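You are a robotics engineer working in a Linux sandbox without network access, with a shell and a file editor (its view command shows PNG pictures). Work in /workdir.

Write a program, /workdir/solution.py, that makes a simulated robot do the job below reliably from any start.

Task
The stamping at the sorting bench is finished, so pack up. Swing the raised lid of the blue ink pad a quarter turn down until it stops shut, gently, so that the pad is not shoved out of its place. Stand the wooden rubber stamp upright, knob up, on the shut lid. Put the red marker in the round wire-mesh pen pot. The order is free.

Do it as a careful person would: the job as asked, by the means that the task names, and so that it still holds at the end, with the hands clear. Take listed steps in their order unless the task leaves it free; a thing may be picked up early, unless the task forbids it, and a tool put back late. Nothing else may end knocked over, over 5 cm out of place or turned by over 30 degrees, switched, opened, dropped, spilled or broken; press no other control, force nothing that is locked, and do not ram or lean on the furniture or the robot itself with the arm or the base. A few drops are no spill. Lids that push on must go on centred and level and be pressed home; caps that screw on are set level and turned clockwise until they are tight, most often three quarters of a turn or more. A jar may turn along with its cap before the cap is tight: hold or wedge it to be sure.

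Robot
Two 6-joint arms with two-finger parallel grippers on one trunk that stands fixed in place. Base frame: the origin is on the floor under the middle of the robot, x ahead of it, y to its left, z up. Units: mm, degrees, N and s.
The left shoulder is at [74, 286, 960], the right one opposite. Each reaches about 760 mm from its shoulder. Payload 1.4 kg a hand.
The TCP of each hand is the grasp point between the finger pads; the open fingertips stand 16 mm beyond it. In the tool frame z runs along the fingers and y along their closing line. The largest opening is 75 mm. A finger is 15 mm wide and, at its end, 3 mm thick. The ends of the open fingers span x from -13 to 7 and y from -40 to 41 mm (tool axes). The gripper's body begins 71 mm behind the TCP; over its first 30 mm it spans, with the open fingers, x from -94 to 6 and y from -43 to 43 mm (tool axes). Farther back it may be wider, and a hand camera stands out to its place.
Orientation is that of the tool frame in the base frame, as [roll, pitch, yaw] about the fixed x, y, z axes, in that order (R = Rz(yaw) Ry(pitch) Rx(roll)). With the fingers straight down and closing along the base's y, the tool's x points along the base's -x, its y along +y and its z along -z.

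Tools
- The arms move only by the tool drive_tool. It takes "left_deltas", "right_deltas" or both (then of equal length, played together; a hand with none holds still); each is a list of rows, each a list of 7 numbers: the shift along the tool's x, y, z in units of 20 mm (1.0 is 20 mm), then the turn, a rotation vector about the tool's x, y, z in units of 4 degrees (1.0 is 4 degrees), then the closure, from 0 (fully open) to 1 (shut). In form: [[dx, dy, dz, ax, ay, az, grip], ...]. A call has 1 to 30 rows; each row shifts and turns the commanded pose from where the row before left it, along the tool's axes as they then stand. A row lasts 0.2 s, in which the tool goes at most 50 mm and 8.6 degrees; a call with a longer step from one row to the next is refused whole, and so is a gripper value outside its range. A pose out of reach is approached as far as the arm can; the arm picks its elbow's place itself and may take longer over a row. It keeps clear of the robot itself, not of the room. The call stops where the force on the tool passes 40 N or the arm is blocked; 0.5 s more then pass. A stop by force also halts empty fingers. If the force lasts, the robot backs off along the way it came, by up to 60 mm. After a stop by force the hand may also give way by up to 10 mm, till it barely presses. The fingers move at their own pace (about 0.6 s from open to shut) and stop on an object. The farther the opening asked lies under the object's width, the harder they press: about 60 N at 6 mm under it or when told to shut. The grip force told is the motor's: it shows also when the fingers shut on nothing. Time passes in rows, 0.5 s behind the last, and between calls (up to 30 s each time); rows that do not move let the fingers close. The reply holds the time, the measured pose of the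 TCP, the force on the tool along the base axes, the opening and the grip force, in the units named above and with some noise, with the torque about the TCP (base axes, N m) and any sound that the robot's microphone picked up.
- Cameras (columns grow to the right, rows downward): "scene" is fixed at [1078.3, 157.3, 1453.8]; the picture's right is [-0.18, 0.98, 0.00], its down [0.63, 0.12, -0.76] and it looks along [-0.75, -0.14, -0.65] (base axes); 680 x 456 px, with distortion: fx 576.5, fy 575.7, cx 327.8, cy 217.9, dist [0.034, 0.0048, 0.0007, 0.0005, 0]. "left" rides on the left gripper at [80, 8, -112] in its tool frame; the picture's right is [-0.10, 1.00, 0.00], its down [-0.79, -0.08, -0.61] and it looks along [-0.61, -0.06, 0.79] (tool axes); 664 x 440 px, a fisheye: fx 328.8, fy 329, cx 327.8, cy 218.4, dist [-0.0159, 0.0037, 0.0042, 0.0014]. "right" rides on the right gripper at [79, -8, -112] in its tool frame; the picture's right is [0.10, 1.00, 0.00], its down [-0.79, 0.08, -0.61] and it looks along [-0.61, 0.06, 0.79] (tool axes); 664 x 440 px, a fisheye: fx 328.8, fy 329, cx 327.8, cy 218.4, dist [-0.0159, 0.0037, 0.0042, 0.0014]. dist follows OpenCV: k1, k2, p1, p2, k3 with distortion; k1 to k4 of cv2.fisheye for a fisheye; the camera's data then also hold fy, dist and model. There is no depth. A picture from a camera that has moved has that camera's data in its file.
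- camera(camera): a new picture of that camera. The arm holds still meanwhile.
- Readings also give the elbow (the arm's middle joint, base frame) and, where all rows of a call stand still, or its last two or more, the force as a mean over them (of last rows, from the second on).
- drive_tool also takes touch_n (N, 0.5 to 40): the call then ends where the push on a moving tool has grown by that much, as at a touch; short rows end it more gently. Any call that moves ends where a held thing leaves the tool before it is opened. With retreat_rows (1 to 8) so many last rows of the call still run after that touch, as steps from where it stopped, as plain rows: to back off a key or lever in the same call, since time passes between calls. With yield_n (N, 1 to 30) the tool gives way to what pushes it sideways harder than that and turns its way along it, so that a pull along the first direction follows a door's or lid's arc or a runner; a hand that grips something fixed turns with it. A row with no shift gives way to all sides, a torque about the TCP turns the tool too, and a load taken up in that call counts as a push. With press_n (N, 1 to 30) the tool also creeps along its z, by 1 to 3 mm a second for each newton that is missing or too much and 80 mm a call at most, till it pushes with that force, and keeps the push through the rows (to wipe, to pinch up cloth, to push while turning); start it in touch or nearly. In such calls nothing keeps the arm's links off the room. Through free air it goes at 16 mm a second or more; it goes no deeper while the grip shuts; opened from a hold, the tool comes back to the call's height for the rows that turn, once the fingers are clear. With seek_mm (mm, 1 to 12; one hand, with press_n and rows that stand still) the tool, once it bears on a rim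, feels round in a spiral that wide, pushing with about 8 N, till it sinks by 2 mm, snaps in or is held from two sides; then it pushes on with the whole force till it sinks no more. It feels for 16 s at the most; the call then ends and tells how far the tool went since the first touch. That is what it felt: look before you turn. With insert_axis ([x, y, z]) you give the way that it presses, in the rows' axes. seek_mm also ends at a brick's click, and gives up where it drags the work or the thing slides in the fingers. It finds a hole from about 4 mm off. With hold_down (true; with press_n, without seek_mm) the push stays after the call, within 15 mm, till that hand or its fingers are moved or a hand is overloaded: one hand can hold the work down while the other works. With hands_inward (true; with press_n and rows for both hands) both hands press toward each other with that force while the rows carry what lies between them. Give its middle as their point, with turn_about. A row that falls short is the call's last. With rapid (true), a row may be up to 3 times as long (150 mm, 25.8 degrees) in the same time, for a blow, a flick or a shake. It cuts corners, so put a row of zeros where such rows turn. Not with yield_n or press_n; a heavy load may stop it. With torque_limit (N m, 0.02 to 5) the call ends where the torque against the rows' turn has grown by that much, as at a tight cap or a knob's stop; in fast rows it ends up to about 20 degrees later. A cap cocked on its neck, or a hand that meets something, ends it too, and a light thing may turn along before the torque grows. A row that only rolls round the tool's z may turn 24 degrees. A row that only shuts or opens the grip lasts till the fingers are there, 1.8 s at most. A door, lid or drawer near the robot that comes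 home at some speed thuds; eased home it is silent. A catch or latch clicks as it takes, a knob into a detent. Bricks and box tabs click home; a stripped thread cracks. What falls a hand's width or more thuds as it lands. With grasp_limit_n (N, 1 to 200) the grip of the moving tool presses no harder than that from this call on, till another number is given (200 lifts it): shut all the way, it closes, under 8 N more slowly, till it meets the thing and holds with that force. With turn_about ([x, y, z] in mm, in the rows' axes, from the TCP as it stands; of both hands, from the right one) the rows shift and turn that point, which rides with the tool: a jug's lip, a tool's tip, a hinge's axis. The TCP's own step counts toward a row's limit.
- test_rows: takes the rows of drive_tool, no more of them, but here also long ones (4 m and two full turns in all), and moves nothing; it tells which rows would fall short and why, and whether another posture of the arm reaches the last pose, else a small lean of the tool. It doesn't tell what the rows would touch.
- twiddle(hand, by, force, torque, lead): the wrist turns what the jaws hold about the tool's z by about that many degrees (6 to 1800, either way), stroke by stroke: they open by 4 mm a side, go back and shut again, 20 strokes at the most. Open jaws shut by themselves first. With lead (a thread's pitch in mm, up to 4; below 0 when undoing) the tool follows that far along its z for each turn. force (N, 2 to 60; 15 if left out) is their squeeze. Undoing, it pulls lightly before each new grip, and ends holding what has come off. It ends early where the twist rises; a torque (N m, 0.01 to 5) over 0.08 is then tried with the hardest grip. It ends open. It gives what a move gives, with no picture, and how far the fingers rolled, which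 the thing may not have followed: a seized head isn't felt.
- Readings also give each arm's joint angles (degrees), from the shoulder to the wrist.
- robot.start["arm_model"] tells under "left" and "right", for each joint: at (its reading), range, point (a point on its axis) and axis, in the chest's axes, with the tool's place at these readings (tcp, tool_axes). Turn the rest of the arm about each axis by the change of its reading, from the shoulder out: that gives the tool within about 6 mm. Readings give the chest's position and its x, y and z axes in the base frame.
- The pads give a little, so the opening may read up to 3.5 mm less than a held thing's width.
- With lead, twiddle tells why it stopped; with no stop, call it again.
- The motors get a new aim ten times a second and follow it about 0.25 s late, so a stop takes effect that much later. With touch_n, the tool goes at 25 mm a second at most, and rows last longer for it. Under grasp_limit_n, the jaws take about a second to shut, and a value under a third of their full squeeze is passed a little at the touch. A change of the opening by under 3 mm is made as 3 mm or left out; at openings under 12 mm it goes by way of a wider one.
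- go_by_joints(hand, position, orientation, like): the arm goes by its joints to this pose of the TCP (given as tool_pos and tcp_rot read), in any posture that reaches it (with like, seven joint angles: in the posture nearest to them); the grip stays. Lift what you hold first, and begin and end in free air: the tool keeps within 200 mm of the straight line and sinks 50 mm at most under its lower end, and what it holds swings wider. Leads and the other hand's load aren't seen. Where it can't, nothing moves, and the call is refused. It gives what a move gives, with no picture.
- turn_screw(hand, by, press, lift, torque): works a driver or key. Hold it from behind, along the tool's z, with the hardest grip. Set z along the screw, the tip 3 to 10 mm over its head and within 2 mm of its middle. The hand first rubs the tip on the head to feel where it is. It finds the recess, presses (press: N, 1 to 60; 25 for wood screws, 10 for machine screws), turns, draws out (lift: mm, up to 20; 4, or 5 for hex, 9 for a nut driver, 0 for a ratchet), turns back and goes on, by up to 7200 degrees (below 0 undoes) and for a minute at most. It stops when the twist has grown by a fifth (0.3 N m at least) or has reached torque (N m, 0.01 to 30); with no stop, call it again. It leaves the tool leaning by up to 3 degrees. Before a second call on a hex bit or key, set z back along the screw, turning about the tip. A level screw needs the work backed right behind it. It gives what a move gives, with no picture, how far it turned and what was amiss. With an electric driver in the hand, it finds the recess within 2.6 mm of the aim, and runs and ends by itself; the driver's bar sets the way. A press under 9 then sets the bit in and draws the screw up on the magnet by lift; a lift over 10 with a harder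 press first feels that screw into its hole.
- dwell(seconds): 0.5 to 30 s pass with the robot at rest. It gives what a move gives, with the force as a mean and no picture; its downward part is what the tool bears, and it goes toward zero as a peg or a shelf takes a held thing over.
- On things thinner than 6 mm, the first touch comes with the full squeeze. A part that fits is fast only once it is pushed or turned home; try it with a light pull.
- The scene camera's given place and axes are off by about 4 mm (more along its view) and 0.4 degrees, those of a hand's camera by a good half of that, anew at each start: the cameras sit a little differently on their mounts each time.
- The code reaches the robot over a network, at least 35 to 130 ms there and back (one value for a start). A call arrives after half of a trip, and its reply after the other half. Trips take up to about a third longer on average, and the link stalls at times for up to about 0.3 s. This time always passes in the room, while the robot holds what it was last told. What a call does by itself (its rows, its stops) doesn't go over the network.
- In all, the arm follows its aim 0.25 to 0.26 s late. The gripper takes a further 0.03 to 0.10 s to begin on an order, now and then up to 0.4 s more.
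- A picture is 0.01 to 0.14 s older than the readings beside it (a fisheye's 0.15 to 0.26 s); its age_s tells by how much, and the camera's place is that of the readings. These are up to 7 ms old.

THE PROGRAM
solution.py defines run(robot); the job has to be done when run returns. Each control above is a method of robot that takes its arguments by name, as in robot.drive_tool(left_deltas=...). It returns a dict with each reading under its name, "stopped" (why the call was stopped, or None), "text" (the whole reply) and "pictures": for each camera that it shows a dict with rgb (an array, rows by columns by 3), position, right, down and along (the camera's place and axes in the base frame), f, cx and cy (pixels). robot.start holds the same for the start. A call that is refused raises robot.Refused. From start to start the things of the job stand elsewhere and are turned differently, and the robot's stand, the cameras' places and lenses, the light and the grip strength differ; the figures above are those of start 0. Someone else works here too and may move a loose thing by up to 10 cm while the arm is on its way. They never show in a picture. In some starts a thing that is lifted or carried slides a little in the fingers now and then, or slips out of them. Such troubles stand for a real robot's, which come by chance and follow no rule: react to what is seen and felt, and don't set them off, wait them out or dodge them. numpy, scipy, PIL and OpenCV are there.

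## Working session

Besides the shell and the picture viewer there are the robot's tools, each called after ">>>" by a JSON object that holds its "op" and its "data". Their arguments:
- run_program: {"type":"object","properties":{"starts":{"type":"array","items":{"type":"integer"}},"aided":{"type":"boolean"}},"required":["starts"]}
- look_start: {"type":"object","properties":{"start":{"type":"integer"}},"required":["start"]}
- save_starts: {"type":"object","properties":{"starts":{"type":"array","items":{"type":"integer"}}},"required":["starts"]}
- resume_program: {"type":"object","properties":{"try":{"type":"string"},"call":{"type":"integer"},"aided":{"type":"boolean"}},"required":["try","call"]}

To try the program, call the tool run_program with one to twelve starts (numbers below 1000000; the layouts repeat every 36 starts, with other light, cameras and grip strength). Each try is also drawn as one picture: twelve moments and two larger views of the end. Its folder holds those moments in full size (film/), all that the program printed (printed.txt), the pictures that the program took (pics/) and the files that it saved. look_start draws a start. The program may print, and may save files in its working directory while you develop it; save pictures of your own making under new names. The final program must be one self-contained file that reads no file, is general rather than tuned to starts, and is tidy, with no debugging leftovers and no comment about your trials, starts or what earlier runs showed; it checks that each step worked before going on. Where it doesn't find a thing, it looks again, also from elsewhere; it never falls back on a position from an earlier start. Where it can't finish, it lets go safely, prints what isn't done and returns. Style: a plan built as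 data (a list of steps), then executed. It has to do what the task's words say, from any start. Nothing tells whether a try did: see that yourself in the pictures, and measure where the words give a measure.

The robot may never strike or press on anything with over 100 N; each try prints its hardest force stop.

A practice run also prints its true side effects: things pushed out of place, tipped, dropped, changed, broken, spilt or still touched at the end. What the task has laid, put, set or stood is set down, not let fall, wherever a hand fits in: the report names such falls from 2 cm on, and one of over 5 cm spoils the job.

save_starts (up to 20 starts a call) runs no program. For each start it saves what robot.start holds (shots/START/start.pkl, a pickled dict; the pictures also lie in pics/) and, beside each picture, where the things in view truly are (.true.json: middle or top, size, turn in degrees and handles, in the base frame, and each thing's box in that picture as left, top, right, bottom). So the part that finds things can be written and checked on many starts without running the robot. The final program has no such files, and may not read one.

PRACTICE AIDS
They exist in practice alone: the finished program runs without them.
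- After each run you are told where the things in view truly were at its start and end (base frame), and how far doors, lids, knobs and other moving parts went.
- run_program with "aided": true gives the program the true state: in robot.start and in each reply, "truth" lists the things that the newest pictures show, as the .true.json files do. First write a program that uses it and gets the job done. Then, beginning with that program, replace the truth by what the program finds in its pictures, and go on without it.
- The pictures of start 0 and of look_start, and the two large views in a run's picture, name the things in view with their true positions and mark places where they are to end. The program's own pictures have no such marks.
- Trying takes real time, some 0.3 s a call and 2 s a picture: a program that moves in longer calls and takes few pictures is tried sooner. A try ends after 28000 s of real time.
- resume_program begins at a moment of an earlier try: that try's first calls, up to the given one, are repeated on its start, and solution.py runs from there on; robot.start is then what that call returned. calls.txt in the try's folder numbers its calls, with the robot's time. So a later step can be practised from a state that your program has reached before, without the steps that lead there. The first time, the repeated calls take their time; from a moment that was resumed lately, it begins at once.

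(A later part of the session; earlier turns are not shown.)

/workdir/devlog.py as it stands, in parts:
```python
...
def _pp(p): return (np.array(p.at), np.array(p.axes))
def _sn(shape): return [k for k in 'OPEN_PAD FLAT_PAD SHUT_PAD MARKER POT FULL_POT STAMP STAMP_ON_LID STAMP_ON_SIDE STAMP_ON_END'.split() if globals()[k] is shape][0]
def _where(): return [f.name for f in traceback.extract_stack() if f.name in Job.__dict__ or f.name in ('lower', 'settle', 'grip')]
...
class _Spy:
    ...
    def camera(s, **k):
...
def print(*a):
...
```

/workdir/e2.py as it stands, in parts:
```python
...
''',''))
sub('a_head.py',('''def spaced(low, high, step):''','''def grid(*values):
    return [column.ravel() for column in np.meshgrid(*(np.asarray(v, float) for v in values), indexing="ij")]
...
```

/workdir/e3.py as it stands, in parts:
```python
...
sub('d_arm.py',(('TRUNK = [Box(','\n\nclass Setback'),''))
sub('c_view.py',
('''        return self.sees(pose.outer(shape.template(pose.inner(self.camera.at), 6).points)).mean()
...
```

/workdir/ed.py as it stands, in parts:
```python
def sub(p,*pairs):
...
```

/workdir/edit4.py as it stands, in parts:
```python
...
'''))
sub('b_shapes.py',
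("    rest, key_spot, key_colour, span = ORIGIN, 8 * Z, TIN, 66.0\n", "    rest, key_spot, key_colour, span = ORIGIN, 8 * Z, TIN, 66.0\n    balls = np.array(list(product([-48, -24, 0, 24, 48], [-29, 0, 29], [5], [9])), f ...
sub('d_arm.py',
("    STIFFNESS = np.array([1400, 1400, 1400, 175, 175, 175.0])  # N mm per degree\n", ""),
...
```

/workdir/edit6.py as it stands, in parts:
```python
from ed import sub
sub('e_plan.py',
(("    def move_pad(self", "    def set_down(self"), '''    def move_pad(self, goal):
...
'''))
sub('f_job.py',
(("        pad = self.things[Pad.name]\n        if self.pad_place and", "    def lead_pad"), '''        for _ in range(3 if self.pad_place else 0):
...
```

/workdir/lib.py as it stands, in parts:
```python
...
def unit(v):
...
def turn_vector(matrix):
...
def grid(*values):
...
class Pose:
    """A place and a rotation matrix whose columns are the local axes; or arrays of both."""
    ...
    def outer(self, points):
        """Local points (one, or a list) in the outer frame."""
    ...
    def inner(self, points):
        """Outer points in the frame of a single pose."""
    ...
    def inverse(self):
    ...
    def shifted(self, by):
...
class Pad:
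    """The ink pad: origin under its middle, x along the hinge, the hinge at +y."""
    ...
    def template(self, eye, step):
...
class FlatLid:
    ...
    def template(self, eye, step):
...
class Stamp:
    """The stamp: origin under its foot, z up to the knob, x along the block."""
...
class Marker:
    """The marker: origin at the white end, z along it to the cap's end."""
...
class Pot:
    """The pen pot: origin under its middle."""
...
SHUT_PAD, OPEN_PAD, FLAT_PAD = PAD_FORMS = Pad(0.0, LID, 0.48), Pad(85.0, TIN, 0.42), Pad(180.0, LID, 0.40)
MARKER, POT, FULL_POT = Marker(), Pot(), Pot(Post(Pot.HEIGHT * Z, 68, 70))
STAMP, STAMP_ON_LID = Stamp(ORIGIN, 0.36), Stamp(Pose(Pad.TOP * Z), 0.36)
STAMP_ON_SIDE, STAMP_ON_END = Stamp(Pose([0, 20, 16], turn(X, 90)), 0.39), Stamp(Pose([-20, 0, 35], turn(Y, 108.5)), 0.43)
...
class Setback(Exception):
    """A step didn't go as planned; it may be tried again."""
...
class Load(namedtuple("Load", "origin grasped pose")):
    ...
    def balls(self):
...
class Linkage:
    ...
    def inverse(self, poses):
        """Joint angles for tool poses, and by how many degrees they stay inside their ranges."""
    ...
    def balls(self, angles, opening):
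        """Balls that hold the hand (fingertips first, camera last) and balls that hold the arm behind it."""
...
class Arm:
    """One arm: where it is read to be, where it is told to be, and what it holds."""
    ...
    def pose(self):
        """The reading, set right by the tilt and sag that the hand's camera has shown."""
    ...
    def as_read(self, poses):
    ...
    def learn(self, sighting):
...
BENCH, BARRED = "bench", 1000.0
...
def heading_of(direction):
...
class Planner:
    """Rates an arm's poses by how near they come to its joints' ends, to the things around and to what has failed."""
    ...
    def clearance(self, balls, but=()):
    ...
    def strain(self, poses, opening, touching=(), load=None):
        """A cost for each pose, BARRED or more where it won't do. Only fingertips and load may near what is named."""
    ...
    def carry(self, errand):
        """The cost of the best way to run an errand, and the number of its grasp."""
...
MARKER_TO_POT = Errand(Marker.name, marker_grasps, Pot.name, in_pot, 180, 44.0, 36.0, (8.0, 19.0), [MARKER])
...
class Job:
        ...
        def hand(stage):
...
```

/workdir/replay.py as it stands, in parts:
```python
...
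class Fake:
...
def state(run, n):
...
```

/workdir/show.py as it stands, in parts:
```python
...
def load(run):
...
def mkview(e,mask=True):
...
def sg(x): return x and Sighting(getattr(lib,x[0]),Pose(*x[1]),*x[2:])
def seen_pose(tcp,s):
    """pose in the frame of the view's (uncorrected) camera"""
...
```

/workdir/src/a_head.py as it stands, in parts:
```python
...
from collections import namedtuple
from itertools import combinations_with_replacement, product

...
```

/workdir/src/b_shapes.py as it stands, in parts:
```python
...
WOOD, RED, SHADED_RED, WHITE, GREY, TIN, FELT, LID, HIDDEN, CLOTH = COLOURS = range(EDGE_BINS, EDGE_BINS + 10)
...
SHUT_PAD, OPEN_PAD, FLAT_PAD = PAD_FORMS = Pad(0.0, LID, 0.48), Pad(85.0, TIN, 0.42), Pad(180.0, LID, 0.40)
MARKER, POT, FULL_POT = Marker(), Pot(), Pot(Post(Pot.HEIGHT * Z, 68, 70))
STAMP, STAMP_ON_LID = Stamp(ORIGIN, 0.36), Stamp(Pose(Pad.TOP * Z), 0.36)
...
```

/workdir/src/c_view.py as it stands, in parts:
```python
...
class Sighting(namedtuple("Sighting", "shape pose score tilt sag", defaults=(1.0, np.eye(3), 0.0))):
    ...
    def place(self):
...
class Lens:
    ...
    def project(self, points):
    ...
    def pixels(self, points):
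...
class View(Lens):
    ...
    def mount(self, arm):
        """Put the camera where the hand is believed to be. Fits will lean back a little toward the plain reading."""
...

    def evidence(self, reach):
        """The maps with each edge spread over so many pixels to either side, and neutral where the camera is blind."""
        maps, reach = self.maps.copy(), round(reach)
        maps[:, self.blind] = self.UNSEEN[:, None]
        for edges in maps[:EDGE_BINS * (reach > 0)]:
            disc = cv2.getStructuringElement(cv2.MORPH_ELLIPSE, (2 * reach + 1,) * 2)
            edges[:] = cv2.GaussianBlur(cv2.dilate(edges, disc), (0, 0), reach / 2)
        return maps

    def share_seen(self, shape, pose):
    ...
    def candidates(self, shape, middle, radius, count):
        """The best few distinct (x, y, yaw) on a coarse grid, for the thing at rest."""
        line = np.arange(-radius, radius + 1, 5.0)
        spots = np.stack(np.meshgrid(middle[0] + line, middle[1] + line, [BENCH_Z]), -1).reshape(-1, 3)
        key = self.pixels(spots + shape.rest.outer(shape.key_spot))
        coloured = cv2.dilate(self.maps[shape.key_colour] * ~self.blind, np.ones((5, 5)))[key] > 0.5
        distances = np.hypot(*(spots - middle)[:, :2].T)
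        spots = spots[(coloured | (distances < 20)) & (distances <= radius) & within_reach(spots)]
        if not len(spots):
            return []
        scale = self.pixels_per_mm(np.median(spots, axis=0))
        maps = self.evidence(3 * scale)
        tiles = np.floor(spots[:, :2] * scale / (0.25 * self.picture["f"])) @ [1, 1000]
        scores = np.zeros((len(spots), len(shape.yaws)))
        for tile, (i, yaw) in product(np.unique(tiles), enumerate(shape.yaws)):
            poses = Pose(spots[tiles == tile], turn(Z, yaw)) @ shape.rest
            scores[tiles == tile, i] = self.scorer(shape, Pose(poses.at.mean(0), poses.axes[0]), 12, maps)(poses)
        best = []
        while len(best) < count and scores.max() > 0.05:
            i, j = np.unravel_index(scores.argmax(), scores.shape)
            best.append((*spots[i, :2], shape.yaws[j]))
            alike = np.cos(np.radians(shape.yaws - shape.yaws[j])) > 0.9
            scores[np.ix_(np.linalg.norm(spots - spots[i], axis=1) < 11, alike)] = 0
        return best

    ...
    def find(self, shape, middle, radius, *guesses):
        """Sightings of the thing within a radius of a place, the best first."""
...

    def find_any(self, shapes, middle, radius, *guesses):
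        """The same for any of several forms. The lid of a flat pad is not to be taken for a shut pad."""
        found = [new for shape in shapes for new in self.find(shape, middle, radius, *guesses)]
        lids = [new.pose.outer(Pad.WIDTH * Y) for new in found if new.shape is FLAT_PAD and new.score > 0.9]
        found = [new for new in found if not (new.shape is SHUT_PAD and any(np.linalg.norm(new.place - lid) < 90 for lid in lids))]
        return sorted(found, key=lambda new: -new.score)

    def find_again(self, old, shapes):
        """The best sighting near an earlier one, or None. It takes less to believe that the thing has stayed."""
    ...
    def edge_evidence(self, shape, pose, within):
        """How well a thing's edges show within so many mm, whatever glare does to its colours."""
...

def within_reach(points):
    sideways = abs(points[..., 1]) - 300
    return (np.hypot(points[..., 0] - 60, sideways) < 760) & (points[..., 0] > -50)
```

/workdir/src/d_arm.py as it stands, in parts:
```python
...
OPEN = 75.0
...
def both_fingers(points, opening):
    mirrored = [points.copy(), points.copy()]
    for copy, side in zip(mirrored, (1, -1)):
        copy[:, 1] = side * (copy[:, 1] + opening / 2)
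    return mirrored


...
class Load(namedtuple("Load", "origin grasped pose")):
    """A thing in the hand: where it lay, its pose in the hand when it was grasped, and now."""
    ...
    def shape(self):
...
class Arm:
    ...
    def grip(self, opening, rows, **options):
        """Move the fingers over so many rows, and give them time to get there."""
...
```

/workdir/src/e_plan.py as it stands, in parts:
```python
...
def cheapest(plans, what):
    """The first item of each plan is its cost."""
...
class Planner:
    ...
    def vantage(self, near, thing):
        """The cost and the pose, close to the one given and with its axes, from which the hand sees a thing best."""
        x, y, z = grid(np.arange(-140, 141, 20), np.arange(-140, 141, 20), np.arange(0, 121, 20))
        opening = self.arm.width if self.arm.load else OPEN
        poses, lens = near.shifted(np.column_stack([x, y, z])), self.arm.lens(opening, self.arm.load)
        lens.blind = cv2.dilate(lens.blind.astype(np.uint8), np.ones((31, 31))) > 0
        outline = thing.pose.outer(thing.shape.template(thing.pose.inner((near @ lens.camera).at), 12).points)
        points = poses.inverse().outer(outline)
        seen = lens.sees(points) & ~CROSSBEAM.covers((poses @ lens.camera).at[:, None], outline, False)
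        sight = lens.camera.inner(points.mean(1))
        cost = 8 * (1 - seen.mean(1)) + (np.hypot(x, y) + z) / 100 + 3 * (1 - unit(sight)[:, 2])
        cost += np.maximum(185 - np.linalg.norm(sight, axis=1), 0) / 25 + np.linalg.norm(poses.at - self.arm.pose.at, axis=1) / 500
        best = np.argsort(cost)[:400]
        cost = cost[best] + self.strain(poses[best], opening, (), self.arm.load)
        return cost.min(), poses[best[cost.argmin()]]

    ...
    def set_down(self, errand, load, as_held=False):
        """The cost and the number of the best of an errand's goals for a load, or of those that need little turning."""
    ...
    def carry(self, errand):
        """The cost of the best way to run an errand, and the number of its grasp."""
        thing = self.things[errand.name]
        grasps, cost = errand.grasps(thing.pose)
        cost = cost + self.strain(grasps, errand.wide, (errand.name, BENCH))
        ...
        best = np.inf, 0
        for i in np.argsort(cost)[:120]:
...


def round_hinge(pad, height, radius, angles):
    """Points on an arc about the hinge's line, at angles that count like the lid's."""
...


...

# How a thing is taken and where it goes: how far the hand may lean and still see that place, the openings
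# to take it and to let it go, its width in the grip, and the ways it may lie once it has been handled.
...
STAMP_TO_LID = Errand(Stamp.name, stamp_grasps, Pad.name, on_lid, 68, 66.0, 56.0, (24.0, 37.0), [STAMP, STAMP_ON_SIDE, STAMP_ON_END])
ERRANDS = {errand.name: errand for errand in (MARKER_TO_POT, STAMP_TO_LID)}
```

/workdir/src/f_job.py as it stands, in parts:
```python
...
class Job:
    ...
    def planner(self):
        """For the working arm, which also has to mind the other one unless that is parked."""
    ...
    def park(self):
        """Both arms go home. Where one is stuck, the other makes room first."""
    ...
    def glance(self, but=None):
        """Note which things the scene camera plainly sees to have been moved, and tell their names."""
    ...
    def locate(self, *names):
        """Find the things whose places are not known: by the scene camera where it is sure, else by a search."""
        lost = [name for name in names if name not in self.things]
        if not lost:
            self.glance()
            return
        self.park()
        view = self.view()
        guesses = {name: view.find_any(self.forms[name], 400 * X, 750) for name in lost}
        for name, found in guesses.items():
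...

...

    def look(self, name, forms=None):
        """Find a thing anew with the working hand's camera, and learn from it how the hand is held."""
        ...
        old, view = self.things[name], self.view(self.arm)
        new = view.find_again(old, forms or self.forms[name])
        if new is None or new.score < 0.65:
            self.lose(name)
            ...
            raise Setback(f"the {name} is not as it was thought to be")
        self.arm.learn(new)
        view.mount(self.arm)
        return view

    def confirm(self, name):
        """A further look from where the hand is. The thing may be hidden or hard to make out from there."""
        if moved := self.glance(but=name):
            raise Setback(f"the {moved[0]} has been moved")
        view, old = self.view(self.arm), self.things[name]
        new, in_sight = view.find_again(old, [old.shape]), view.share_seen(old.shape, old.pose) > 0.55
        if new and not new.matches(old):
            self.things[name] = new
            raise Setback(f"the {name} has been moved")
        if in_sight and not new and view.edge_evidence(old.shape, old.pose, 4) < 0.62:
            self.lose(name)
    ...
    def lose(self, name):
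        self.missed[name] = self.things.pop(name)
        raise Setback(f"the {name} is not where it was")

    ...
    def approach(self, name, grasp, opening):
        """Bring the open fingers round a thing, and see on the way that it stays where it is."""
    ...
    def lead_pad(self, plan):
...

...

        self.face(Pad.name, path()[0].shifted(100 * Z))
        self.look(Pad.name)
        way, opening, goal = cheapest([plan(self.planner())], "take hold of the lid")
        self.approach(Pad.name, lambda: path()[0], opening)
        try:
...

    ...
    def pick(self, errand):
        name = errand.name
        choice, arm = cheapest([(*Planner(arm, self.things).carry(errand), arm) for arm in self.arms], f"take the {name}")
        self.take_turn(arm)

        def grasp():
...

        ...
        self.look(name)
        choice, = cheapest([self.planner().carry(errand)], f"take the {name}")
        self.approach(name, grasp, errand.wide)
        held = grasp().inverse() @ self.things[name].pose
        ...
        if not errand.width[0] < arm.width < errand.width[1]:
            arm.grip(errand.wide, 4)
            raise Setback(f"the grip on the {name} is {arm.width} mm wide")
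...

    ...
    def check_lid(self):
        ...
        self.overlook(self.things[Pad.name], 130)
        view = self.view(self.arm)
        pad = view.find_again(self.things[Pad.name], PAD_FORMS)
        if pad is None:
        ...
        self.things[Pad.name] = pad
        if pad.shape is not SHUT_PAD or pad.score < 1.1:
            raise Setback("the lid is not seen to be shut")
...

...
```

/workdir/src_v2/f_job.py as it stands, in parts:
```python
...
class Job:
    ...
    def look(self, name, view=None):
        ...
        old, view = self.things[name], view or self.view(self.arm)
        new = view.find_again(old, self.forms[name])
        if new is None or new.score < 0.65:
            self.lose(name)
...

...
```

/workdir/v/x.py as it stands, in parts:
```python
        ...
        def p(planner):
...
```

```bash
cd /workdir; export OMP_NUM_THREADS=1 OPENBLAS_NUM_THREADS=1; cat > t_tmp.py <<'E'
from show import *
for run,n in (('50:57',120),('50:57',174)):
    e=[e for e in load(run)['views'] if e['n']==n][0]
    v=mkview(e); f=[f for f in e['finds'] if f['kind']=='find_any'][-1]; v.camera=Pose(*f['camera']); v.tcp=f['tcp']
    s=v.find(SHUT_PAD,sg(e['things'][Pad.name]).place,130)[0]; pose=seen_pose(v.tcp,s)
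    t=SHUT_PAD.template(pose.inner(v.camera.at),3.5)
    px=v.pixels(pose.outer(t.spots))
    print(s.score,turn_vector(s.tilt).round(1),s.sag,'edges',[round(v.edge_evidence(SHUT_PAD,pose,w),2) for w in (0,1,2,4)])
    print(v.maps[(t.colours,*px)].round(2)); print(v.picture['rgb'][px].tolist())
    im=v.picture['rgb'][:,:,::-1].copy(); im=cv2.resize(im[30:200,60:300],None,fx=4,fy=4,interpolation=cv2.INTER_CUBIC)
    for a,b in zip(*v.project(pose.outer(t.points))): cv2.circle(im,(int((a-60+.5)*4),int((b-30+.5)*4)),2,(0,255,0),-1)
    for a,b in zip(*v.project(pose.outer(t.spots))): cv2.circle(im,(int((a-60+.5)*4),int((b-30+.5)*4)),4,(0,0,255),-1)
    cv2.imwrite(f'v/g{n}.png',im)
E
python t_tmp.py
```

```text
0.5817484872584994 [-5.3  2.   0. ] 5.263230844316255 edges [0.46, 0.58, 0.7, 0.81]
[1.   1.   0.51 0.91 0.68 0.54 1.   0.3  1.   1.   1.   1.   1.   1.  ]
[[165, 166, 193], [114, 121, 158], [211, 210, 222], [173, 174, 193], [200, 199, 215], [244, 240, 242], [161, 163, 187], [223, 220, 227], [62, 68, 101], [53, 61, 95], [63, 69, 109], [27, 37, 74], [95, 105, 150], [56, 61, 96]]
0.593365551057187 [-5.6  1.3  0. ] 6.537933163928896 edges [0.44, 0.54, 0.67, 0.79]
[1.   1.   0.48 1.   0.67 0.58 1.   0.67 1.   1.   1.   1.   1.   0.  ]
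[[154, 158, 188], [116, 123, 163], [216, 214, 226], [163, 165, 187], [206, 207, 222], [242, 239, 242], [181, 182, 204], [247, 243, 245], [53, 60, 97], [53, 60, 93], [59, 66, 104], [29, 41, 79], [99, 109, 156], [255, 235, 190]]
```

View /workdir/v/g120.png

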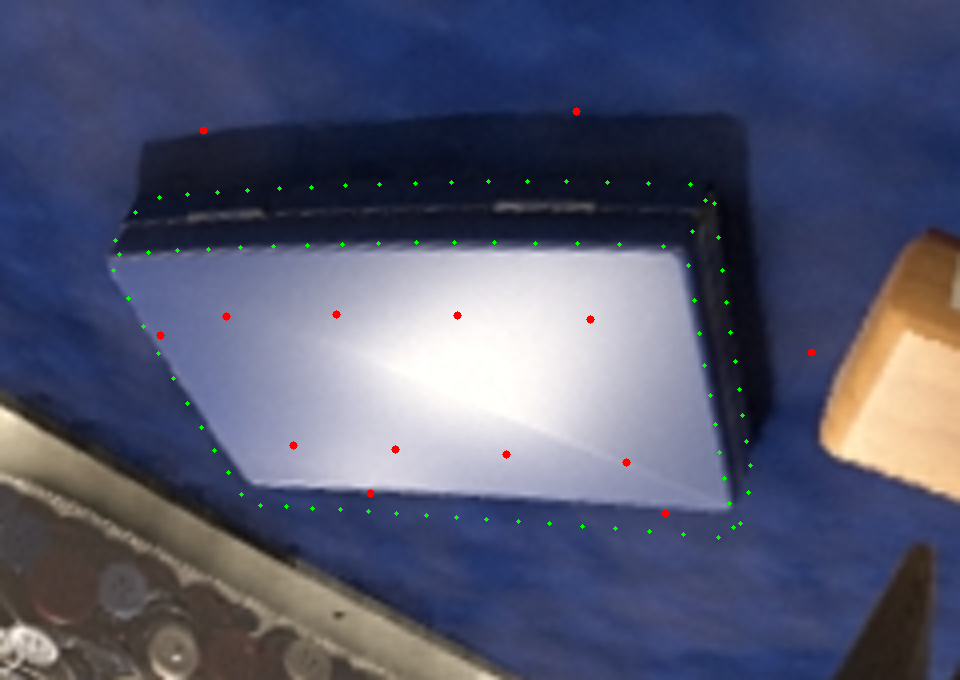

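```bash
cd /workdir; export OMP_NUM_THREADS=1 OPENBLAS_NUM_THREADS=1; cat > t_two_pass.py <<'E'
from replay import *
import multiprocessing as mp
cv2.setNumThreads(1)
def one(a):
    run,n=a
    e=[e for e in load(run)['views'] if e['n']==n][0]
    arm=Arm(Fake(int(run.split(':')[1])),e['cam']); d=e['arms'][e['cam']]
    arm.reading,arm.tilt,arm.sag=Pose(*d['reading']),d['tilt'],d['sag']
    f=[f for f in e['finds'] if f['kind']=='find_again'][0]; old=sg(f['old'])
    arm.camera=arm.pose.inverse()@Pose(*f['camera'])
    v=mkview(e); out=[]
    for k in range(3):
        v.mount(arm); new=v.find_again(old,[old.shape])
        if not new: break
        arm.learn(new); out.append((round(new.score,2),turn_vector(arm.tilt)[:2].round(1).tolist(),round(arm.sag,1),new.place[:2].round().tolist())); old=new
    return run,n,f['old'][0],out
if __name__=='__main__':
    jobs=[]
    for d in sorted(glob.glob('runs/050_*')+glob.glob('runs/04[6-9]_*')):
        run=f"{int(d[5:8])}:{d.split('start')[1]}"
        try: L=load(run)
        except Exception: continue
        for e in L['views']:
            if e['cam']!='scene' and e['where'][-1]=='look':
                f=[f for f in e['finds'] if f['kind']=='find_again']
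                if f and f[0]['new'] and f[0]['new'][2]<1.1: jobs.append((run,e['n']))
    with mp.Pool(2) as p:
        for r in p.imap(one,jobs): print(*r)
E
time python t_two_pass.py
```

```text
46:0 92 POT [(0.93, [3.9, -1.7], 3.1, [432.0, 318.0]), (0.95, [0.3, -3.3], 1.2, [440.0, 308.0]), (1.07, [-1.9, -3.8], 0.7, [442.0, 301.0])]
50:57 6 OPEN_PAD [(1.06, [-2.7, 0.9], 2.4, [585.0, -39.0]), (1.09, [-3.5, 3.0], 1.9, [579.0, -40.0]), (1.1, [-3.5, 3.2], 1.5, [579.0, -40.0])]
50:57 120 SHUT_PAD [(0.58, [-7.7, 2.7], 5.8, [577.0, -43.0]), (0.69, [-8.2, 1.6], 10.4, [576.0, -44.0]), (0.7, [-8.4, 1.1], 12.1, [576.0, -45.0])]
50:57 174 SHUT_PAD [(0.59, [-8.1, 2.4], 7.3, [576.0, -43.0]), (0.69, [-8.6, 1.4], 11.3, [575.0, -44.0]), (0.7, [-8.6, 1.3], 11.8, [575.0, -44.0])]
50:57 234 SHUT_PAD [(0.86, [-3.7, 1.9], 3.2, [585.0, -40.0]), (0.92, [-3.6, 1.3], 4.7, [584.0, -40.0]), (0.88, [-2.3, 2.1], 7.8, [579.0, -38.0])]
50:85 129 SHUT_PAD [(0.84, [-0.1, -0.9], -0.5, [222.0, -460.0]), (0.85, [-0.2, -1.1], -0.6, [223.0, -460.0]), (0.84, [-0.3, -1.2], -0.8, [223.0, -460.0])]
real	0m7.482s
user	0m12.306s
sys	0m0.735s
```

```bash
cd /workdir; export OMP_NUM_THREADS=1 OPENBLAS_NUM_THREADS=1; python - <<'E'
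from ed import sub
sub('f_job.py',
("""        lost = [name for name in names if name not in self.things]
        if not lost:
            self.glance()
            return
        self.park()
        view = self.view()
""","""        lost = [name for name in names if name not in self.things or not self.things[name].score]
        if not lost:
            self.glance()
            return
        self.park()
        for name in lost:
            self.things.pop(name, None)
        view = self.view()
"""),
("""    def look(self, name, forms=None):""","""    def look(self, name):"""),
("""        new = view.find_again(old, forms or self.forms[name])
        if new is None or new.score < 0.65:""","""        new = view.find_again(old, self.forms[name])
        if new is None or new.score < 0.45:"""),
("""        self.missed[name] = self.things.pop(name)
        raise Setback(f"the {name} is not where it was")""",
"""        \"\"\"Until it has been looked for, the hand still keeps clear of where it was.\"\"\"
        self.missed[name] = self.things[name] = self.things[name]._replace(score=0.0)
        raise Setback(f"the {name} is not where it was")"""))
sub('e_plan.py',
("""        cost = 8 * (1 - seen.mean(1)) + (np.hypot(x, y) + z) / 100 + 3 * (1 - unit(sight)[:, 2])""",
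"""        cost = np.interp(seen.mean(1), [0, 0.6, 1], [25, 3.2, 0]) + (np.hypot(x, y) + z) / 100 + 3 * (1 - unit(sight)[:, 2])"""))
sub('c_view.py',
(('''        """The same for any of several forms.''','''        return sorted(found, key=lambda new: -new.score)'''),
'''        """The same for any of several forms. A lid may lean forward, and no part of a flat pad is a pad by itself."""
        found = [new for shape in shapes for new in self.find(shape, middle, radius, *guesses)]
        if OPEN_PAD in shapes and all(new.score < 1.2 for new in found):
            found += [new._replace(shape=OPEN_PAD) for new in self.find(LEANING_PAD, middle, radius, *guesses)]
        for flat in [new for new in found if new.shape is FLAT_PAD and new.score > 1]:
            found = [new for new in found if new.shape is FLAT_PAD or np.linalg.norm(new.place - flat.pose.outer(Pad.HALF_WIDTH * Y)) > 70]
'''))
sub('b_shapes.py',("MARKER, POT, FULL_POT =","LEANING_PAD = Pad(73.0, TIN, 0.42)\nMARKER, POT, FULL_POT ="))
E
sed -i "s/OPEN_PAD FLAT_PAD SHUT_PAD/OPEN_PAD LEANING_PAD FLAT_PAD SHUT_PAD/" devlog.py
./build.sh; cat runs/050_start62/printed.txt | head; python show.py 50:62 views "[44,45,46,47,48]" 1
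```

```text
#18 t50 setback: the ink pad has been moved
#22 t64 setback: the lid is not seen to be shut
#46 t119 setback: there is no free way to take the red marker
#46 t119 setback: the marker is not in the pot
#47 t119 setback: there is no free way to take the red marker
#47 t119 setback: the marker is not in the pot
#48 t119 setback: there is no free way to take the red marker
#48 t119 setback: the marker is not in the pot
#49 t119 setback: there is no free way to take the red marker
#49 t119 setback: the marker is not in the pot
[45, 46, 47, 48]
```

View /workdir/v/s.png

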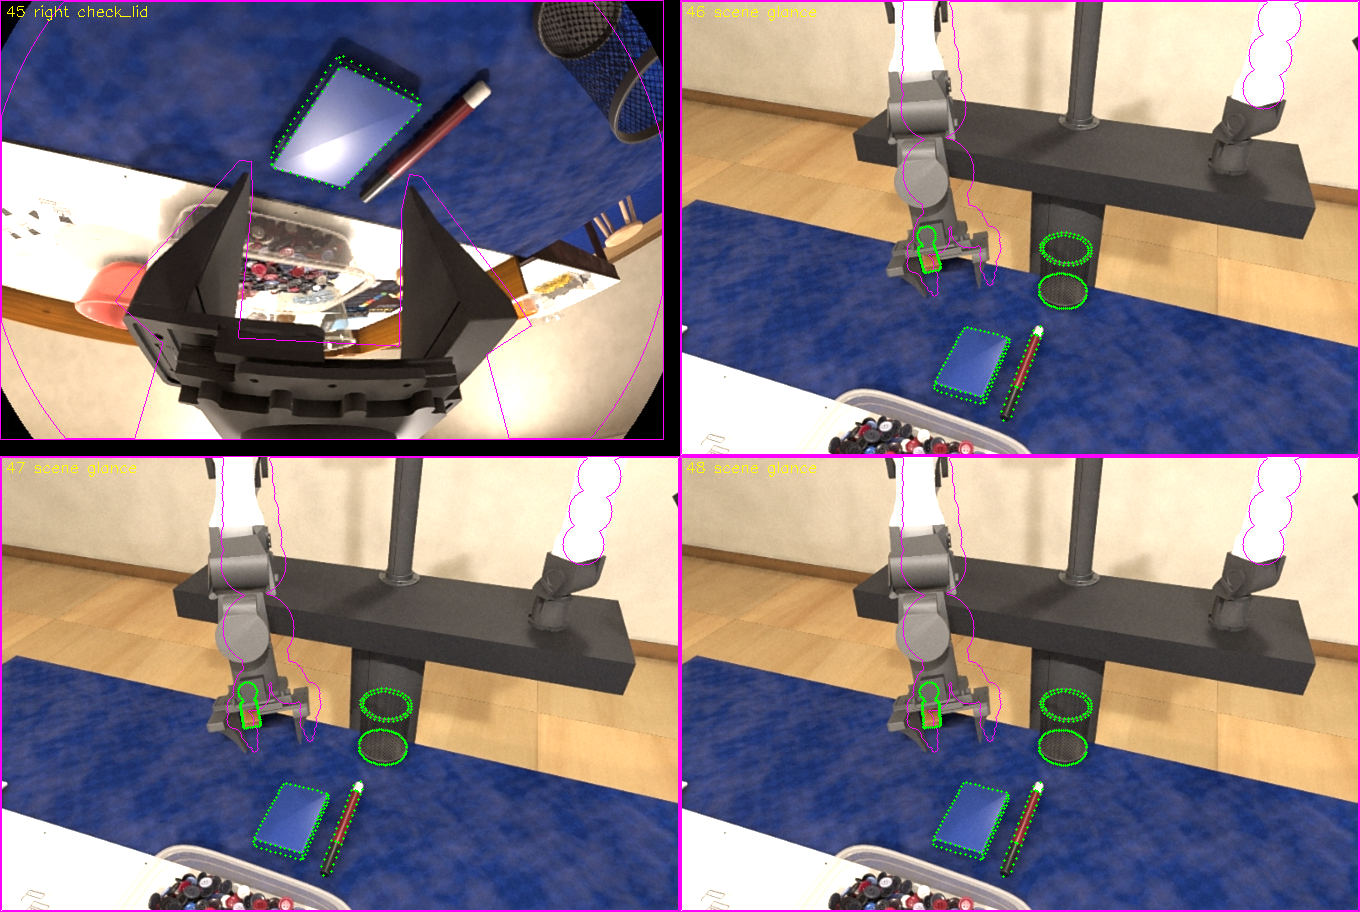

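```bash
cd /workdir; export OMP_NUM_THREADS=1 OPENBLAS_NUM_THREADS=1; cat > t_tmp.py <<'E'
from replay import *
job=state('50:62',46)
print({k:(s.place.round().tolist(),round(heading_of(s.pose.axes[:,2 if k==Marker.name else 0]))) for k,s in job.things.items()})
for wide in (44,36,30,26):
  for arm in job.arms:
    P=Planner(arm,job.things); er=MARKER_TO_POT._replace(wide=wide)
    g,c=er.grasps(job.things[Marker.name].pose); s=P.strain(g,wide,(Marker.name,BENCH)); s2=P.strain(g.shifted(45*Z),wide,(Marker.name,))
    along, pitch, flip = grid([24, 34, 44, 78, 112], np.arange(-40, 41, 5), [0, 180])
    i=np.argsort(s+s2)[:3]
    print(wide,arm.side,(s+s2<BARRED).sum(),[(along[k],pitch[k],flip[k],s[k].round(1),s2[k].round(1)) for k in i],P.carry(er))
E
python t_tmp.py; cat t_moved.py | head -40; cat t_plan.py | head -40
```

```text
{'ink pad': ([537.0, -7.0, 728.0], -177), 'pen pot': ([347.0, 58.0, 722.0], 4), 'red marker': ([527.0, 45.0, 727.0], 0), 'rubber stamp': ([344.0, -192.0, 740.0], 33)}
44 left 0 [(24.0, 5.0, 0.0, 1007.5, 0.0), (24.0, 10.0, 0.0, 1009.9, 0.0), (112.0, 25.0, 0.0, 1010.4, 0.0)] (inf, 0)
44 right 0 [(24.0, 10.0, 0.0, 1015.9, 1.2), (112.0, 30.0, 0.0, 1014.7, 4.1), (24.0, 15.0, 0.0, 1020.1, 0.1)] (inf, 0)
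36 left 0 [(24.0, 5.0, 0.0, 1007.6, 0.0), (24.0, 10.0, 0.0, 1010.0, 0.0), (112.0, 25.0, 0.0, 1010.4, 0.0)] (inf, 0)
36 right 0 [(24.0, 10.0, 0.0, 1015.8, 1.2), (112.0, 30.0, 0.0, 1014.7, 4.1), (24.0, 15.0, 0.0, 1020.0, 0.1)] (inf, 0)
30 left 0 [(24.0, 5.0, 0.0, 1007.6, 0.0), (24.0, 10.0, 0.0, 1010.0, 0.0), (112.0, 25.0, 0.0, 1010.4, 0.0)] (inf, 0)
30 right 0 [(24.0, 10.0, 0.0, 1015.8, 1.2), (112.0, 30.0, 0.0, 1014.7, 4.1), (24.0, 15.0, 0.0, 1019.9, 0.0)] (inf, 0)
26 left 0 [(24.0, 5.0, 0.0, 1007.5, 0.0), (24.0, 10.0, 0.0, 1009.9, 0.0), (112.0, 25.0, 0.0, 1010.4, 0.0)] (inf, 0)
26 right 0 [(24.0, 10.0, 0.0, 1015.7, 1.2), (112.0, 30.0, 0.0, 1014.7, 4.1), (24.0, 15.0, 0.0, 1019.9, 0.0)] (inf, 0)
from show import *
for d in sorted(glob.glob('/workdir/runs/0*')):
    try: L=pickle.load(open(d+'/log.pkl','rb'))
    except Exception: continue
    if not isinstance(L,dict) or 'views' not in L: continue
    prev={}; out=[]
    for e in L['views']:
        if not e.get('truth'): continue
        T=tr(e)
        for n in ('ink pad','pen pot','red marker','rubber stamp'):
            if n in T:
                c=np.array(T[n]['centre'])
                if n in prev and np.linalg.norm(c-prev[n][0])>18 and abs(c[2]-prev[n][0][2])<2 and c[2]<{'ink pad':728,'pen pot':771,'red marker':729,'rubber stamp':761}[n]:
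                    dl=((c-prev[n][0])@turn(Z,prev[n][1]))[:2].round().tolist()
                    out.append(f"{n[-6:]}#{prev[n][3]}-{e['n']}{(e['where'] or ['',''])[-2:]} d{dl} yaw{(T[n]['yaw']-prev[n][1]+180)%360-180:.0f}"+(f" lid {prev[n][2]}->{T.get('ink pad lid',{}).get('now')}" if n=='ink pad' else ''))
                prev[n]=(c,T[n]['yaw'],T.get('ink pad lid',{}).get('now'),e['n'])
    if out: print(d[14:],' | '.join(out)[:330])
    else: print(d[14:],end='; ')
from dev import *
import multiprocessing as mp
class FakeRobot:
    def __init__(s,i): s.start=pickle.load(open(f'shots/{i}/start.pkl','rb'))
def world(i):
    T=truth(i); return Things({s.name:Sighting(s,true_pose(T,s)) for s in [OPEN_PAD,STAMP,MARKER,POT]})
def desc(a,p):
    q,sl=a.linkage.inverse(p); return f"{q.round().astype(int).tolist()} tilt {np.degrees(np.arccos(-p.axes[2,2])):.0f}".replace(', ',',')
def one(i):
    r=FakeRobot(i); W=world(i); s=f'{i}: '; t0=time.time()
    A=[Arm(r,h) for h in ('left','right')]
    s+='push '+' '.join(f'{Planner(a,W).push()[0]:.1f}' for a in A)
    W[Pad.name]=W[Pad.name]._replace(shape=SHUT_PAD)
    for E in (MARKER_TO_POT,STAMP_TO_LID):
        P=[(*Planner(a,W).carry(E),a) for a in A]
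        s+=' | '+E.name[-6:]+' '+' '.join(f'{p[0]:.1f}' for p in P)
        c,g,a=min(P,key=lambda p:p[0]); G=E.grasps(W[E.name].pose)[0][g]; h=G.inverse()@W[E.name].pose
        c,k=Planner(a,W).set_down(E,Load(W[E.name],h,h)); goals,_,gc=E.goals(W)
        s+=f' {desc(a,G)} > {desc(a,goals[k]@h.inverse())} gc{gc[k]:.1f}'
        if E is MARKER_TO_POT: del W[E.name]; W[Pot.name]=W[Pot.name]._replace(shape=FULL_POT)
    return s+f' {time.time()-t0:.1f}s'
if __name__=='__main__':
    with mp.Pool(2) as p:
        for s in p.imap(one,eval(sys.argv[1])): print(s,flush=True)
```

```bash
cd /workdir; export OMP_NUM_THREADS=1 OPENBLAS_NUM_THREADS=1; cat > t_tmp.py <<'E'
from replay import *
job=state('50:62',46)
along, pitch, flip = grid([24, 34, 44, 78, 112], np.arange(-40, 41, 5), [0, 180])
for arm in job.arms[:1]:
    print(turn_vector(arm.tilt),arm.sag)
    P=Planner(arm,job.things); er=MARKER_TO_POT
    g,c=er.grasps(job.things[Marker.name].pose)
    q,sl=arm.linkage.inverse(arm.as_read(g)); hand,links=arm.linkage.balls(q,44)
    for k in np.flatnonzero((flip==0)&(pitch>=0)&(pitch%10==0)):
        print(along[k],pitch[k],'slack',sl[k].round(1),q[k].round(),'tips',P.clearance(hand[k,:8],(Marker.name,BENCH)).round(),'hand',P.clearance(hand[k,8:]).round(),'links',P.clearance(links[k,4:]).round())
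E
python t_tmp.py
```

```text
[0. 0. 0.] 0.0
24.0 0.0 slack 6.0 [29. 74. 43. 63. 90. 30.] tips -0.0 hand 17.0 links 125.0
24.0 10.0 slack 32.6 [31. 61. 67. 43. 95. 31.] tips 2.0 hand 1.0 links 141.0
24.0 20.0 slack 58.7 [ 33.  54.  83.  26. 101.  32.] tips 3.0 hand -19.0 links 120.0
24.0 30.0 slack 69.6 [ 35.  48.  96.  10. 107.  32.] tips 4.0 hand -24.0 links 100.0
24.0 40.0 slack 64.6 [ 38.  46. 107.  -6. 113.  31.] tips 4.0 hand -24.0 links 81.0
34.0 0.0 slack -0.1 [29. 78. 34. 68. 90. 29.] tips -8.0 hand 17.0 links 125.0
34.0 10.0 slack 26.6 [31. 64. 63. 45. 95. 30.] tips -6.0 hand 1.0 links 141.0
34.0 20.0 slack 53.0 [ 33.  55.  80.  28. 101.  31.] tips -5.0 hand -19.0 links 128.0
34.0 30.0 slack 68.3 [ 35.  50.  94.  11. 107.  31.] tips -5.0 hand -24.0 links 106.0
34.0 40.0 slack 65.1 [ 37.  47. 105.  -5. 113.  30.] tips -5.0 hand -24.0 links 85.0
44.0 0.0 slack -6.2 [28. 82. 26. 72. 90. 29.] tips -8.0 hand 18.0 links 125.0
44.0 10.0 slack 20.6 [30. 66. 58. 48. 95. 30.] tips -7.0 hand 1.0 links 141.0
44.0 20.0 slack 47.2 [ 32.  57.  77.  29. 100.  31.] tips -6.0 hand -19.0 links 131.0
44.0 30.0 slack 66.9 [ 34.  51.  91.  13. 106.  31.] tips -5.0 hand -24.0 links 112.0
44.0 40.0 slack 65.5 [ 36.  48. 102.  -4. 112.  30.] tips -5.0 hand -24.0 links 90.0
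78.0 0.0 slack -27.2 [27. 82. 26. 72. 90. 27.] tips -1.0 hand 19.0 links 124.0
78.0 10.0 slack 0.0 [28. 78. 34. 59. 95. 28.] tips -7.0 hand 11.0 links 141.0
78.0 20.0 slack 27.1 [ 30.  64.  63.  36. 100.  29.] tips -6.0 hand -16.0 links 146.0
78.0 30.0 slack 53.3 [ 32.  56.  80.  17. 105.  28.] tips -5.0 hand -24.0 links 120.0
78.0 40.0 slack 65.6 [ 34.  52.  93.  -0. 111.  27.] tips -5.0 hand -24.0 links 94.0
112.0 0.0 slack -48.6 [25. 82. 26. 72. 90. 25.] tips 9.0 hand 18.0 links 123.0
112.0 10.0 slack -20.9 [27. 82. 26. 63. 95. 26.] tips -7.0 hand 18.0 links 138.0
112.0 20.0 slack 6.6 [28. 73. 44. 45. 99. 27.] tips -6.0 hand 16.0 links 150.0
112.0 30.0 slack 33.3 [ 30.  63.  67.  23. 104.  27.] tips -5.0 hand 2.0 links 134.0
112.0 40.0 slack 58.1 [ 31.  57.  83.   4. 110.  25.] tips -5.0 hand -8.0 links 102.0
```

```bash
cd /workdir; export OMP_NUM_THREADS=1 OPENBLAS_NUM_THREADS=1; python - <<'E'
from ed import sub
sub('f_job.py',
("""        self.arm.learn(new)
        view.mount(self.arm)
        return view
""","""        self.arm.learn(new)
        view.mount(self.arm)
        self.note_neighbours(view, new)
        return view

    def note_neighbours(self, view, thing):
        \"\"\"Narrow gaps are best judged within one picture.\"\"\"
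        for name, old in self.things.items():
            close = old is not thing and np.linalg.norm(old.place - thing.place) < old.shape.span + thing.shape.span + 20
            if close and view.share_seen(old.shape, old.pose) > 0.7:
                new = view.held_still().find_again(old, [old.shape])
                if new and new.score > 1:
                    self.things[name] = new
"""),
(("""        view = self.view(self.arm)
        pad = view.find_again(self.things[Pad.name], PAD_FORMS)""","""        if pad.shape is not SHUT_PAD or pad.score"""),
"""        self.look(Pad.name)
        pad = self.things[Pad.name]
"""),
("""        choice, arm = cheapest([(*Planner(arm, self.things).carry(errand), arm) for arm in self.arms], f"take the {name}")""",
"""        choice, _, arm = cheapest([(*Planner(arm, self.things).carry(errand), arm) for arm in self.arms], f"take the {name}")"""),
("""        choice, = cheapest([self.planner().carry(errand)], f"take the {name}")
        self.approach(name, grasp, errand.wide)""","""        choice, opening = cheapest([self.planner().carry(errand)], f"take the {name}")
        self.approach(name, grasp, opening)"""),
("            arm.grip(errand.wide, 4)","            arm.grip(opening, 4)"))
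sub('e_plan.py',
(('''        """The cost of the best way to run an errand, and the number of its grasp."""''','''def round_hinge'''),
'''        """The cost of the best way to run an errand, the number of its grasp, and the opening to come with."""
        thing, best = self.things[errand.name], (np.inf, 0, OPEN)
        grasps, grasp_cost = errand.grasps(thing.pose)
        for opening, extra in zip(errand.openings, (0, 5)):
            cost = grasp_cost + extra + self.strain(grasps, opening, (errand.name, BENCH))
            cost += self.strain(grasps.shifted(45 * Z), opening, (errand.name,))
            for i in np.argsort(cost)[:120]:
                if cost[i] >= min(best[0] - 1, BARRED):
                    break
                held = grasps[i].inverse() @ thing.pose
                best = min(best, (cost[i] + self.set_down(errand, Load(thing, held, held))[0], i, opening))
        return best


'''),
(("# How a thing is taken and where it goes","ERRANDS = "),
'''# How a thing is taken and where it goes: how far the hand may lean and still see that place, the openings to take
# it (usually, and in a tight spot) and to let it go, its width in the grip, and how it may lie once it has been handled.
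Errand = namedtuple("Errand", "name grasps target goals lean openings free width forms")
MARKER_TO_POT = Errand(Marker.name, marker_grasps, Pot.name, in_pot, 180, (44.0, 28.0), 36.0, (8.0, 19.0), [MARKER])
STAMP_TO_LID = Errand(Stamp.name, stamp_grasps, Pad.name, on_lid, 68, (66.0, 50.0), 56.0, (24.0, 37.0),
                      [STAMP, STAMP_ON_SIDE, STAMP_ON_END])
'''))
sub('c_view.py',
("    def evidence(self, reach):",'''    def held_still(self):
        """The same picture, for fits that take the camera's pose as it stands."""
        view = copy(self)
        view.tcp, view.likeliest = None, np.zeros(6)
        return view

    def evidence(self, reach):'''),
("& within_reach(spots)]","& on_near_bench(spots)]"),
("def within_reach(points):","def on_near_bench(points):"))
sub('a_head.py',("from itertools","from copy import copy\nfrom itertools"))
sub('d_arm.py',("    for copy, side in zip(mirrored, (1, -1)):\n        copy[:, 1] = side * (copy[:, 1] + opening / 2)","    for finger, side in zip(mirrored, (1, -1)):\n        finger[:, 1] = side * (finger[:, 1] + opening / 2)"))
E
./mk.sh; grep -n "\.wide" src/*.py
```

```text
(no output)
```

>>> {"op": "run_program", "data": {"starts": [9,42,50,57,61,62], "aided": true}}

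```text
start 9: the program ran to its end; ended at 378 s after 200 calls; force stops 0; side effects: none; picture: runs/054_start9/film.png
truly, at the start (base frame, mm): ink pad lid middle [495.0, -55.0, 764.0], turned to 85.0 degrees (shut 0.0, open 180.0); rubber stamp middle [314.0, -197.0, 759.0], turned -63.0 degrees; ink pad middle [496.0, -94.0, 726.0], turned 2.0 degrees; red marker middle [465.0, 105.0, 727.0], turned -90.0 degrees; pen pot middle [389.0, 275.0, 769.0], turned 102.0 degrees; marker cap middle [532.0, 105.0, 727.0], turned -90.0 degrees
truly, at the end (base frame, mm): ink pad lid middle [421.0, -141.0, 733.0], turned to -0.0 degrees (shut 0.0, open 180.0); rubber stamp middle [423.0, -145.0, 775.0], turned 5.0 degrees; ink pad middle [421.0, -141.0, 726.0], turned 2.0 degrees; red marker middle [391.0, 294.0, 803.0], turned -61.0 degrees; pen pot middle [389.0, 275.0, 769.0], turned 102.0 degrees; marker cap middle [403.0, 261.0, 747.0], turned -61.0 degrees
truly, parts that move: ink pad lid turns from 0 (shut) to 180 (open) degrees: 85 at the start, -0 to 180 on the way, -0 at the end
#20 t51 setback: the ink pad is not where it was
#26 t94 setback: the lid is not seen to be shut
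#52 t144 setback: the right arm stopped short: stopped in row 7 (right hand): the arm was blocked; the commanded pose is now the measured one
#54 t147 setback: there is no free way to move the right hand
#55 t147 setback: there is no free way to move the right hand
#55 t147 setback: there is no free way to move the right hand
#55 t147 setback: there is no free way to move the right hand
#200 t378 All done.

start 42: the program ran to its end; ended at 290 s after 168 calls; force stops 0; side effects: none; picture: runs/054_start42/film.png
truly, at the start (base frame, mm): ink pad lid middle [494.0, -106.0, 764.0], turned to 85.0 degrees (shut 0.0, open 180.0); rubber stamp middle [410.0, -252.0, 759.0], turned 90.0 degrees; ink pad middle [462.0, -84.0, 726.0], turned -125.0 degrees; red marker middle [465.0, 55.0, 727.0], turned -90.0 degrees; pen pot middle [459.0, 165.0, 769.0], turned -129.0 degrees; marker cap middle [531.0, 55.0, 727.0], turned -90.0 degrees
truly, at the end (base frame, mm): ink pad lid middle [462.0, -84.0, 733.0], turned to -0.0 degrees (shut 0.0, open 180.0); rubber stamp middle [461.0, -83.0, 775.0], turned 56.0 degrees; ink pad middle [462.0, -84.0, 726.0], turned -125.0 degrees; red marker middle [515.0, 200.0, 814.0], turned -64.0 degrees; pen pot middle [515.0, 204.0, 769.0], turned -128.0 degrees
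truly, parts that move: ink pad lid turns from 0 (shut) to 180 (open) degrees: 85 at the start, -0 to 85 on the way, -0 at the end; large catalogue cover turns from 0 (shut) to 178 (open) degrees: -0 at the start, -0 to -0 on the way, -0 at the end
#73 t145 setback: there is no free way to set the red marker down
#78 t157 setback: there is no free way to set the red marker down
#168 t290 All done.

start 50: the program ran to its end; ended at 226 s after 145 calls; force stops 0; side effects: none; picture: runs/054_start50/film.png
truly, at the start (base frame, mm): ink pad lid middle [537.0, -284.0, 764.0], turned to 85.0 degrees (shut 0.0, open 180.0); rubber stamp middle [377.0, -172.0, 759.0], turned 3.0 degrees; ink pad middle [538.0, -245.0, 726.0], turned 179.0 degrees; red marker middle [515.0, 55.0, 727.0], turned -90.0 degrees; pen pot middle [356.0, 122.0, 769.0], turned -130.0 degrees; marker cap middle [581.0, 55.0, 727.0], turned -90.0 degrees
truly, at the end (base frame, mm): ink pad lid middle [538.0, -245.0, 733.0], turned to -0.0 degrees (shut 0.0, open 180.0); rubber stamp middle [542.0, -246.0, 775.0], turned 0.0 degrees; ink pad middle [538.0, -245.0, 726.0], turned 179.0 degrees; red marker middle [344.0, 136.0, 803.0], turned -161.0 degrees; pen pot middle [356.0, 122.0, 769.0], turned -130.0 degrees
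truly, parts that move: ink pad lid turns from 0 (shut) to 180 (open) degrees: 85 at the start, -0 to 85 on the way, -0 at the end; large catalogue cover turns from 0 (shut) to 178 (open) degrees: -0 at the start, -0 to -0 on the way, -0 at the end
#145 t226 All done.

start 57: the program ran to its end; ended at 250 s after 139 calls; force stops 0; side effects: none; picture: runs/054_start57/film.png
truly, at the start (base frame, mm): ink pad lid middle [560.0, -74.0, 764.0], turned to 85.0 degrees (shut 0.0, open 180.0); rubber stamp middle [536.0, -239.0, 759.0], turned -96.0 degrees; ink pad middle [584.0, -43.0, 726.0], turned 142.0 degrees; red marker middle [565.0, 55.0, 727.0], turned -90.0 degrees; pen pot middle [476.0, 330.0, 769.0], turned -85.0 degrees
truly, at the end (base frame, mm): ink pad lid middle [585.0, -42.0, 733.0], turned to -0.0 degrees (shut 0.0, open 180.0); rubber stamp middle [570.0, -29.0, 775.0], turned -57.0 degrees; ink pad middle [585.0, -42.0, 726.0], turned 142.0 degrees; red marker middle [475.0, 336.0, 814.0], turned 81.0 degrees; pen pot middle [476.0, 330.0, 769.0], turned -85.0 degrees; marker cap middle [475.0, 336.0, 747.0], turned 81.0 degrees
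truly, parts that move: ink pad lid turns from 0 (shut) to 180 (open) degrees: 85 at the start, -0 to 85 on the way, -0 at the end; large catalogue cover turns from 0 (shut) to 178 (open) degrees: -0 at the start, -0 to -0 on the way, -0 at the end
#139 t250 All done.

start 61: the program ran to its end; ended at 263 s after 147 calls; force stops 0; side effects: none; picture: runs/054_start61/film.png
truly, at the start (base frame, mm): ink pad lid middle [552.0, -213.0, 764.0], turned to 85.0 degrees (shut 0.0, open 180.0); rubber stamp middle [306.0, -258.0, 759.0], turned -93.0 degrees; ink pad middle [530.0, -181.0, 726.0], turned -145.0 degrees; red marker middle [465.0, 105.0, 727.0], turned -90.0 degrees; pen pot middle [490.0, 282.0, 769.0], turned 84.0 degrees; marker cap middle [532.0, 105.0, 727.0], turned -90.0 degrees
truly, at the end (base frame, mm): ink pad lid middle [530.0, -181.0, 733.0], turned to -0.0 degrees (shut 0.0, open 180.0); rubber stamp middle [530.0, -178.0, 775.0], turned -146.0 degrees; ink pad middle [530.0, -181.0, 726.0], turned -145.0 degrees; red marker middle [480.0, 258.0, 811.0], turned 87.0 degrees; pen pot middle [490.0, 282.0, 769.0], turned 84.0 degrees; marker cap middle [489.0, 277.0, 748.0], turned 87.0 degrees
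truly, parts that move: ink pad lid turns from 0 (shut) to 180 (open) degrees: 85 at the start, -0 to 85 on the way, -0 at the end; large catalogue cover turns from 0 (shut) to 178 (open) degrees: -0 at the start, -0 to -0 on the way, -0 at the end
#147 t263 All done.

start 62: the program ran to its end; ended at 250 s after 148 calls; force stops 0; side effects: none; picture: runs/054_start62/film.png
truly, at the start (base frame, mm): ink pad lid middle [483.0, -85.0, 764.0], turned to 85.0 degrees (shut 0.0, open 180.0); rubber stamp middle [341.0, -180.0, 759.0], turned -147.0 degrees; ink pad middle [477.0, -46.0, 726.0], turned -171.0 degrees; red marker middle [515.0, 55.0, 727.0], turned -90.0 degrees; pen pot middle [343.0, 68.0, 769.0], turned -8.0 degrees; marker cap middle [581.0, 55.0, 727.0], turned -90.0 degrees
truly, at the end (base frame, mm): ink pad lid middle [477.0, -46.0, 733.0], turned to -0.0 degrees (shut 0.0, open 180.0); rubber stamp middle [476.0, -46.0, 775.0], turned -158.0 degrees; ink pad middle [477.0, -46.0, 726.0], turned -171.0 degrees; red marker middle [340.0, 50.0, 802.0], turned -79.0 degrees; pen pot middle [343.0, 68.0, 769.0], turned -8.0 degrees
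truly, parts that move: ink pad lid turns from 0 (shut) to 180 (open) degrees: 85 at the start, -0 to 85 on the way, -0 at the end
#148 t250 All done.
```

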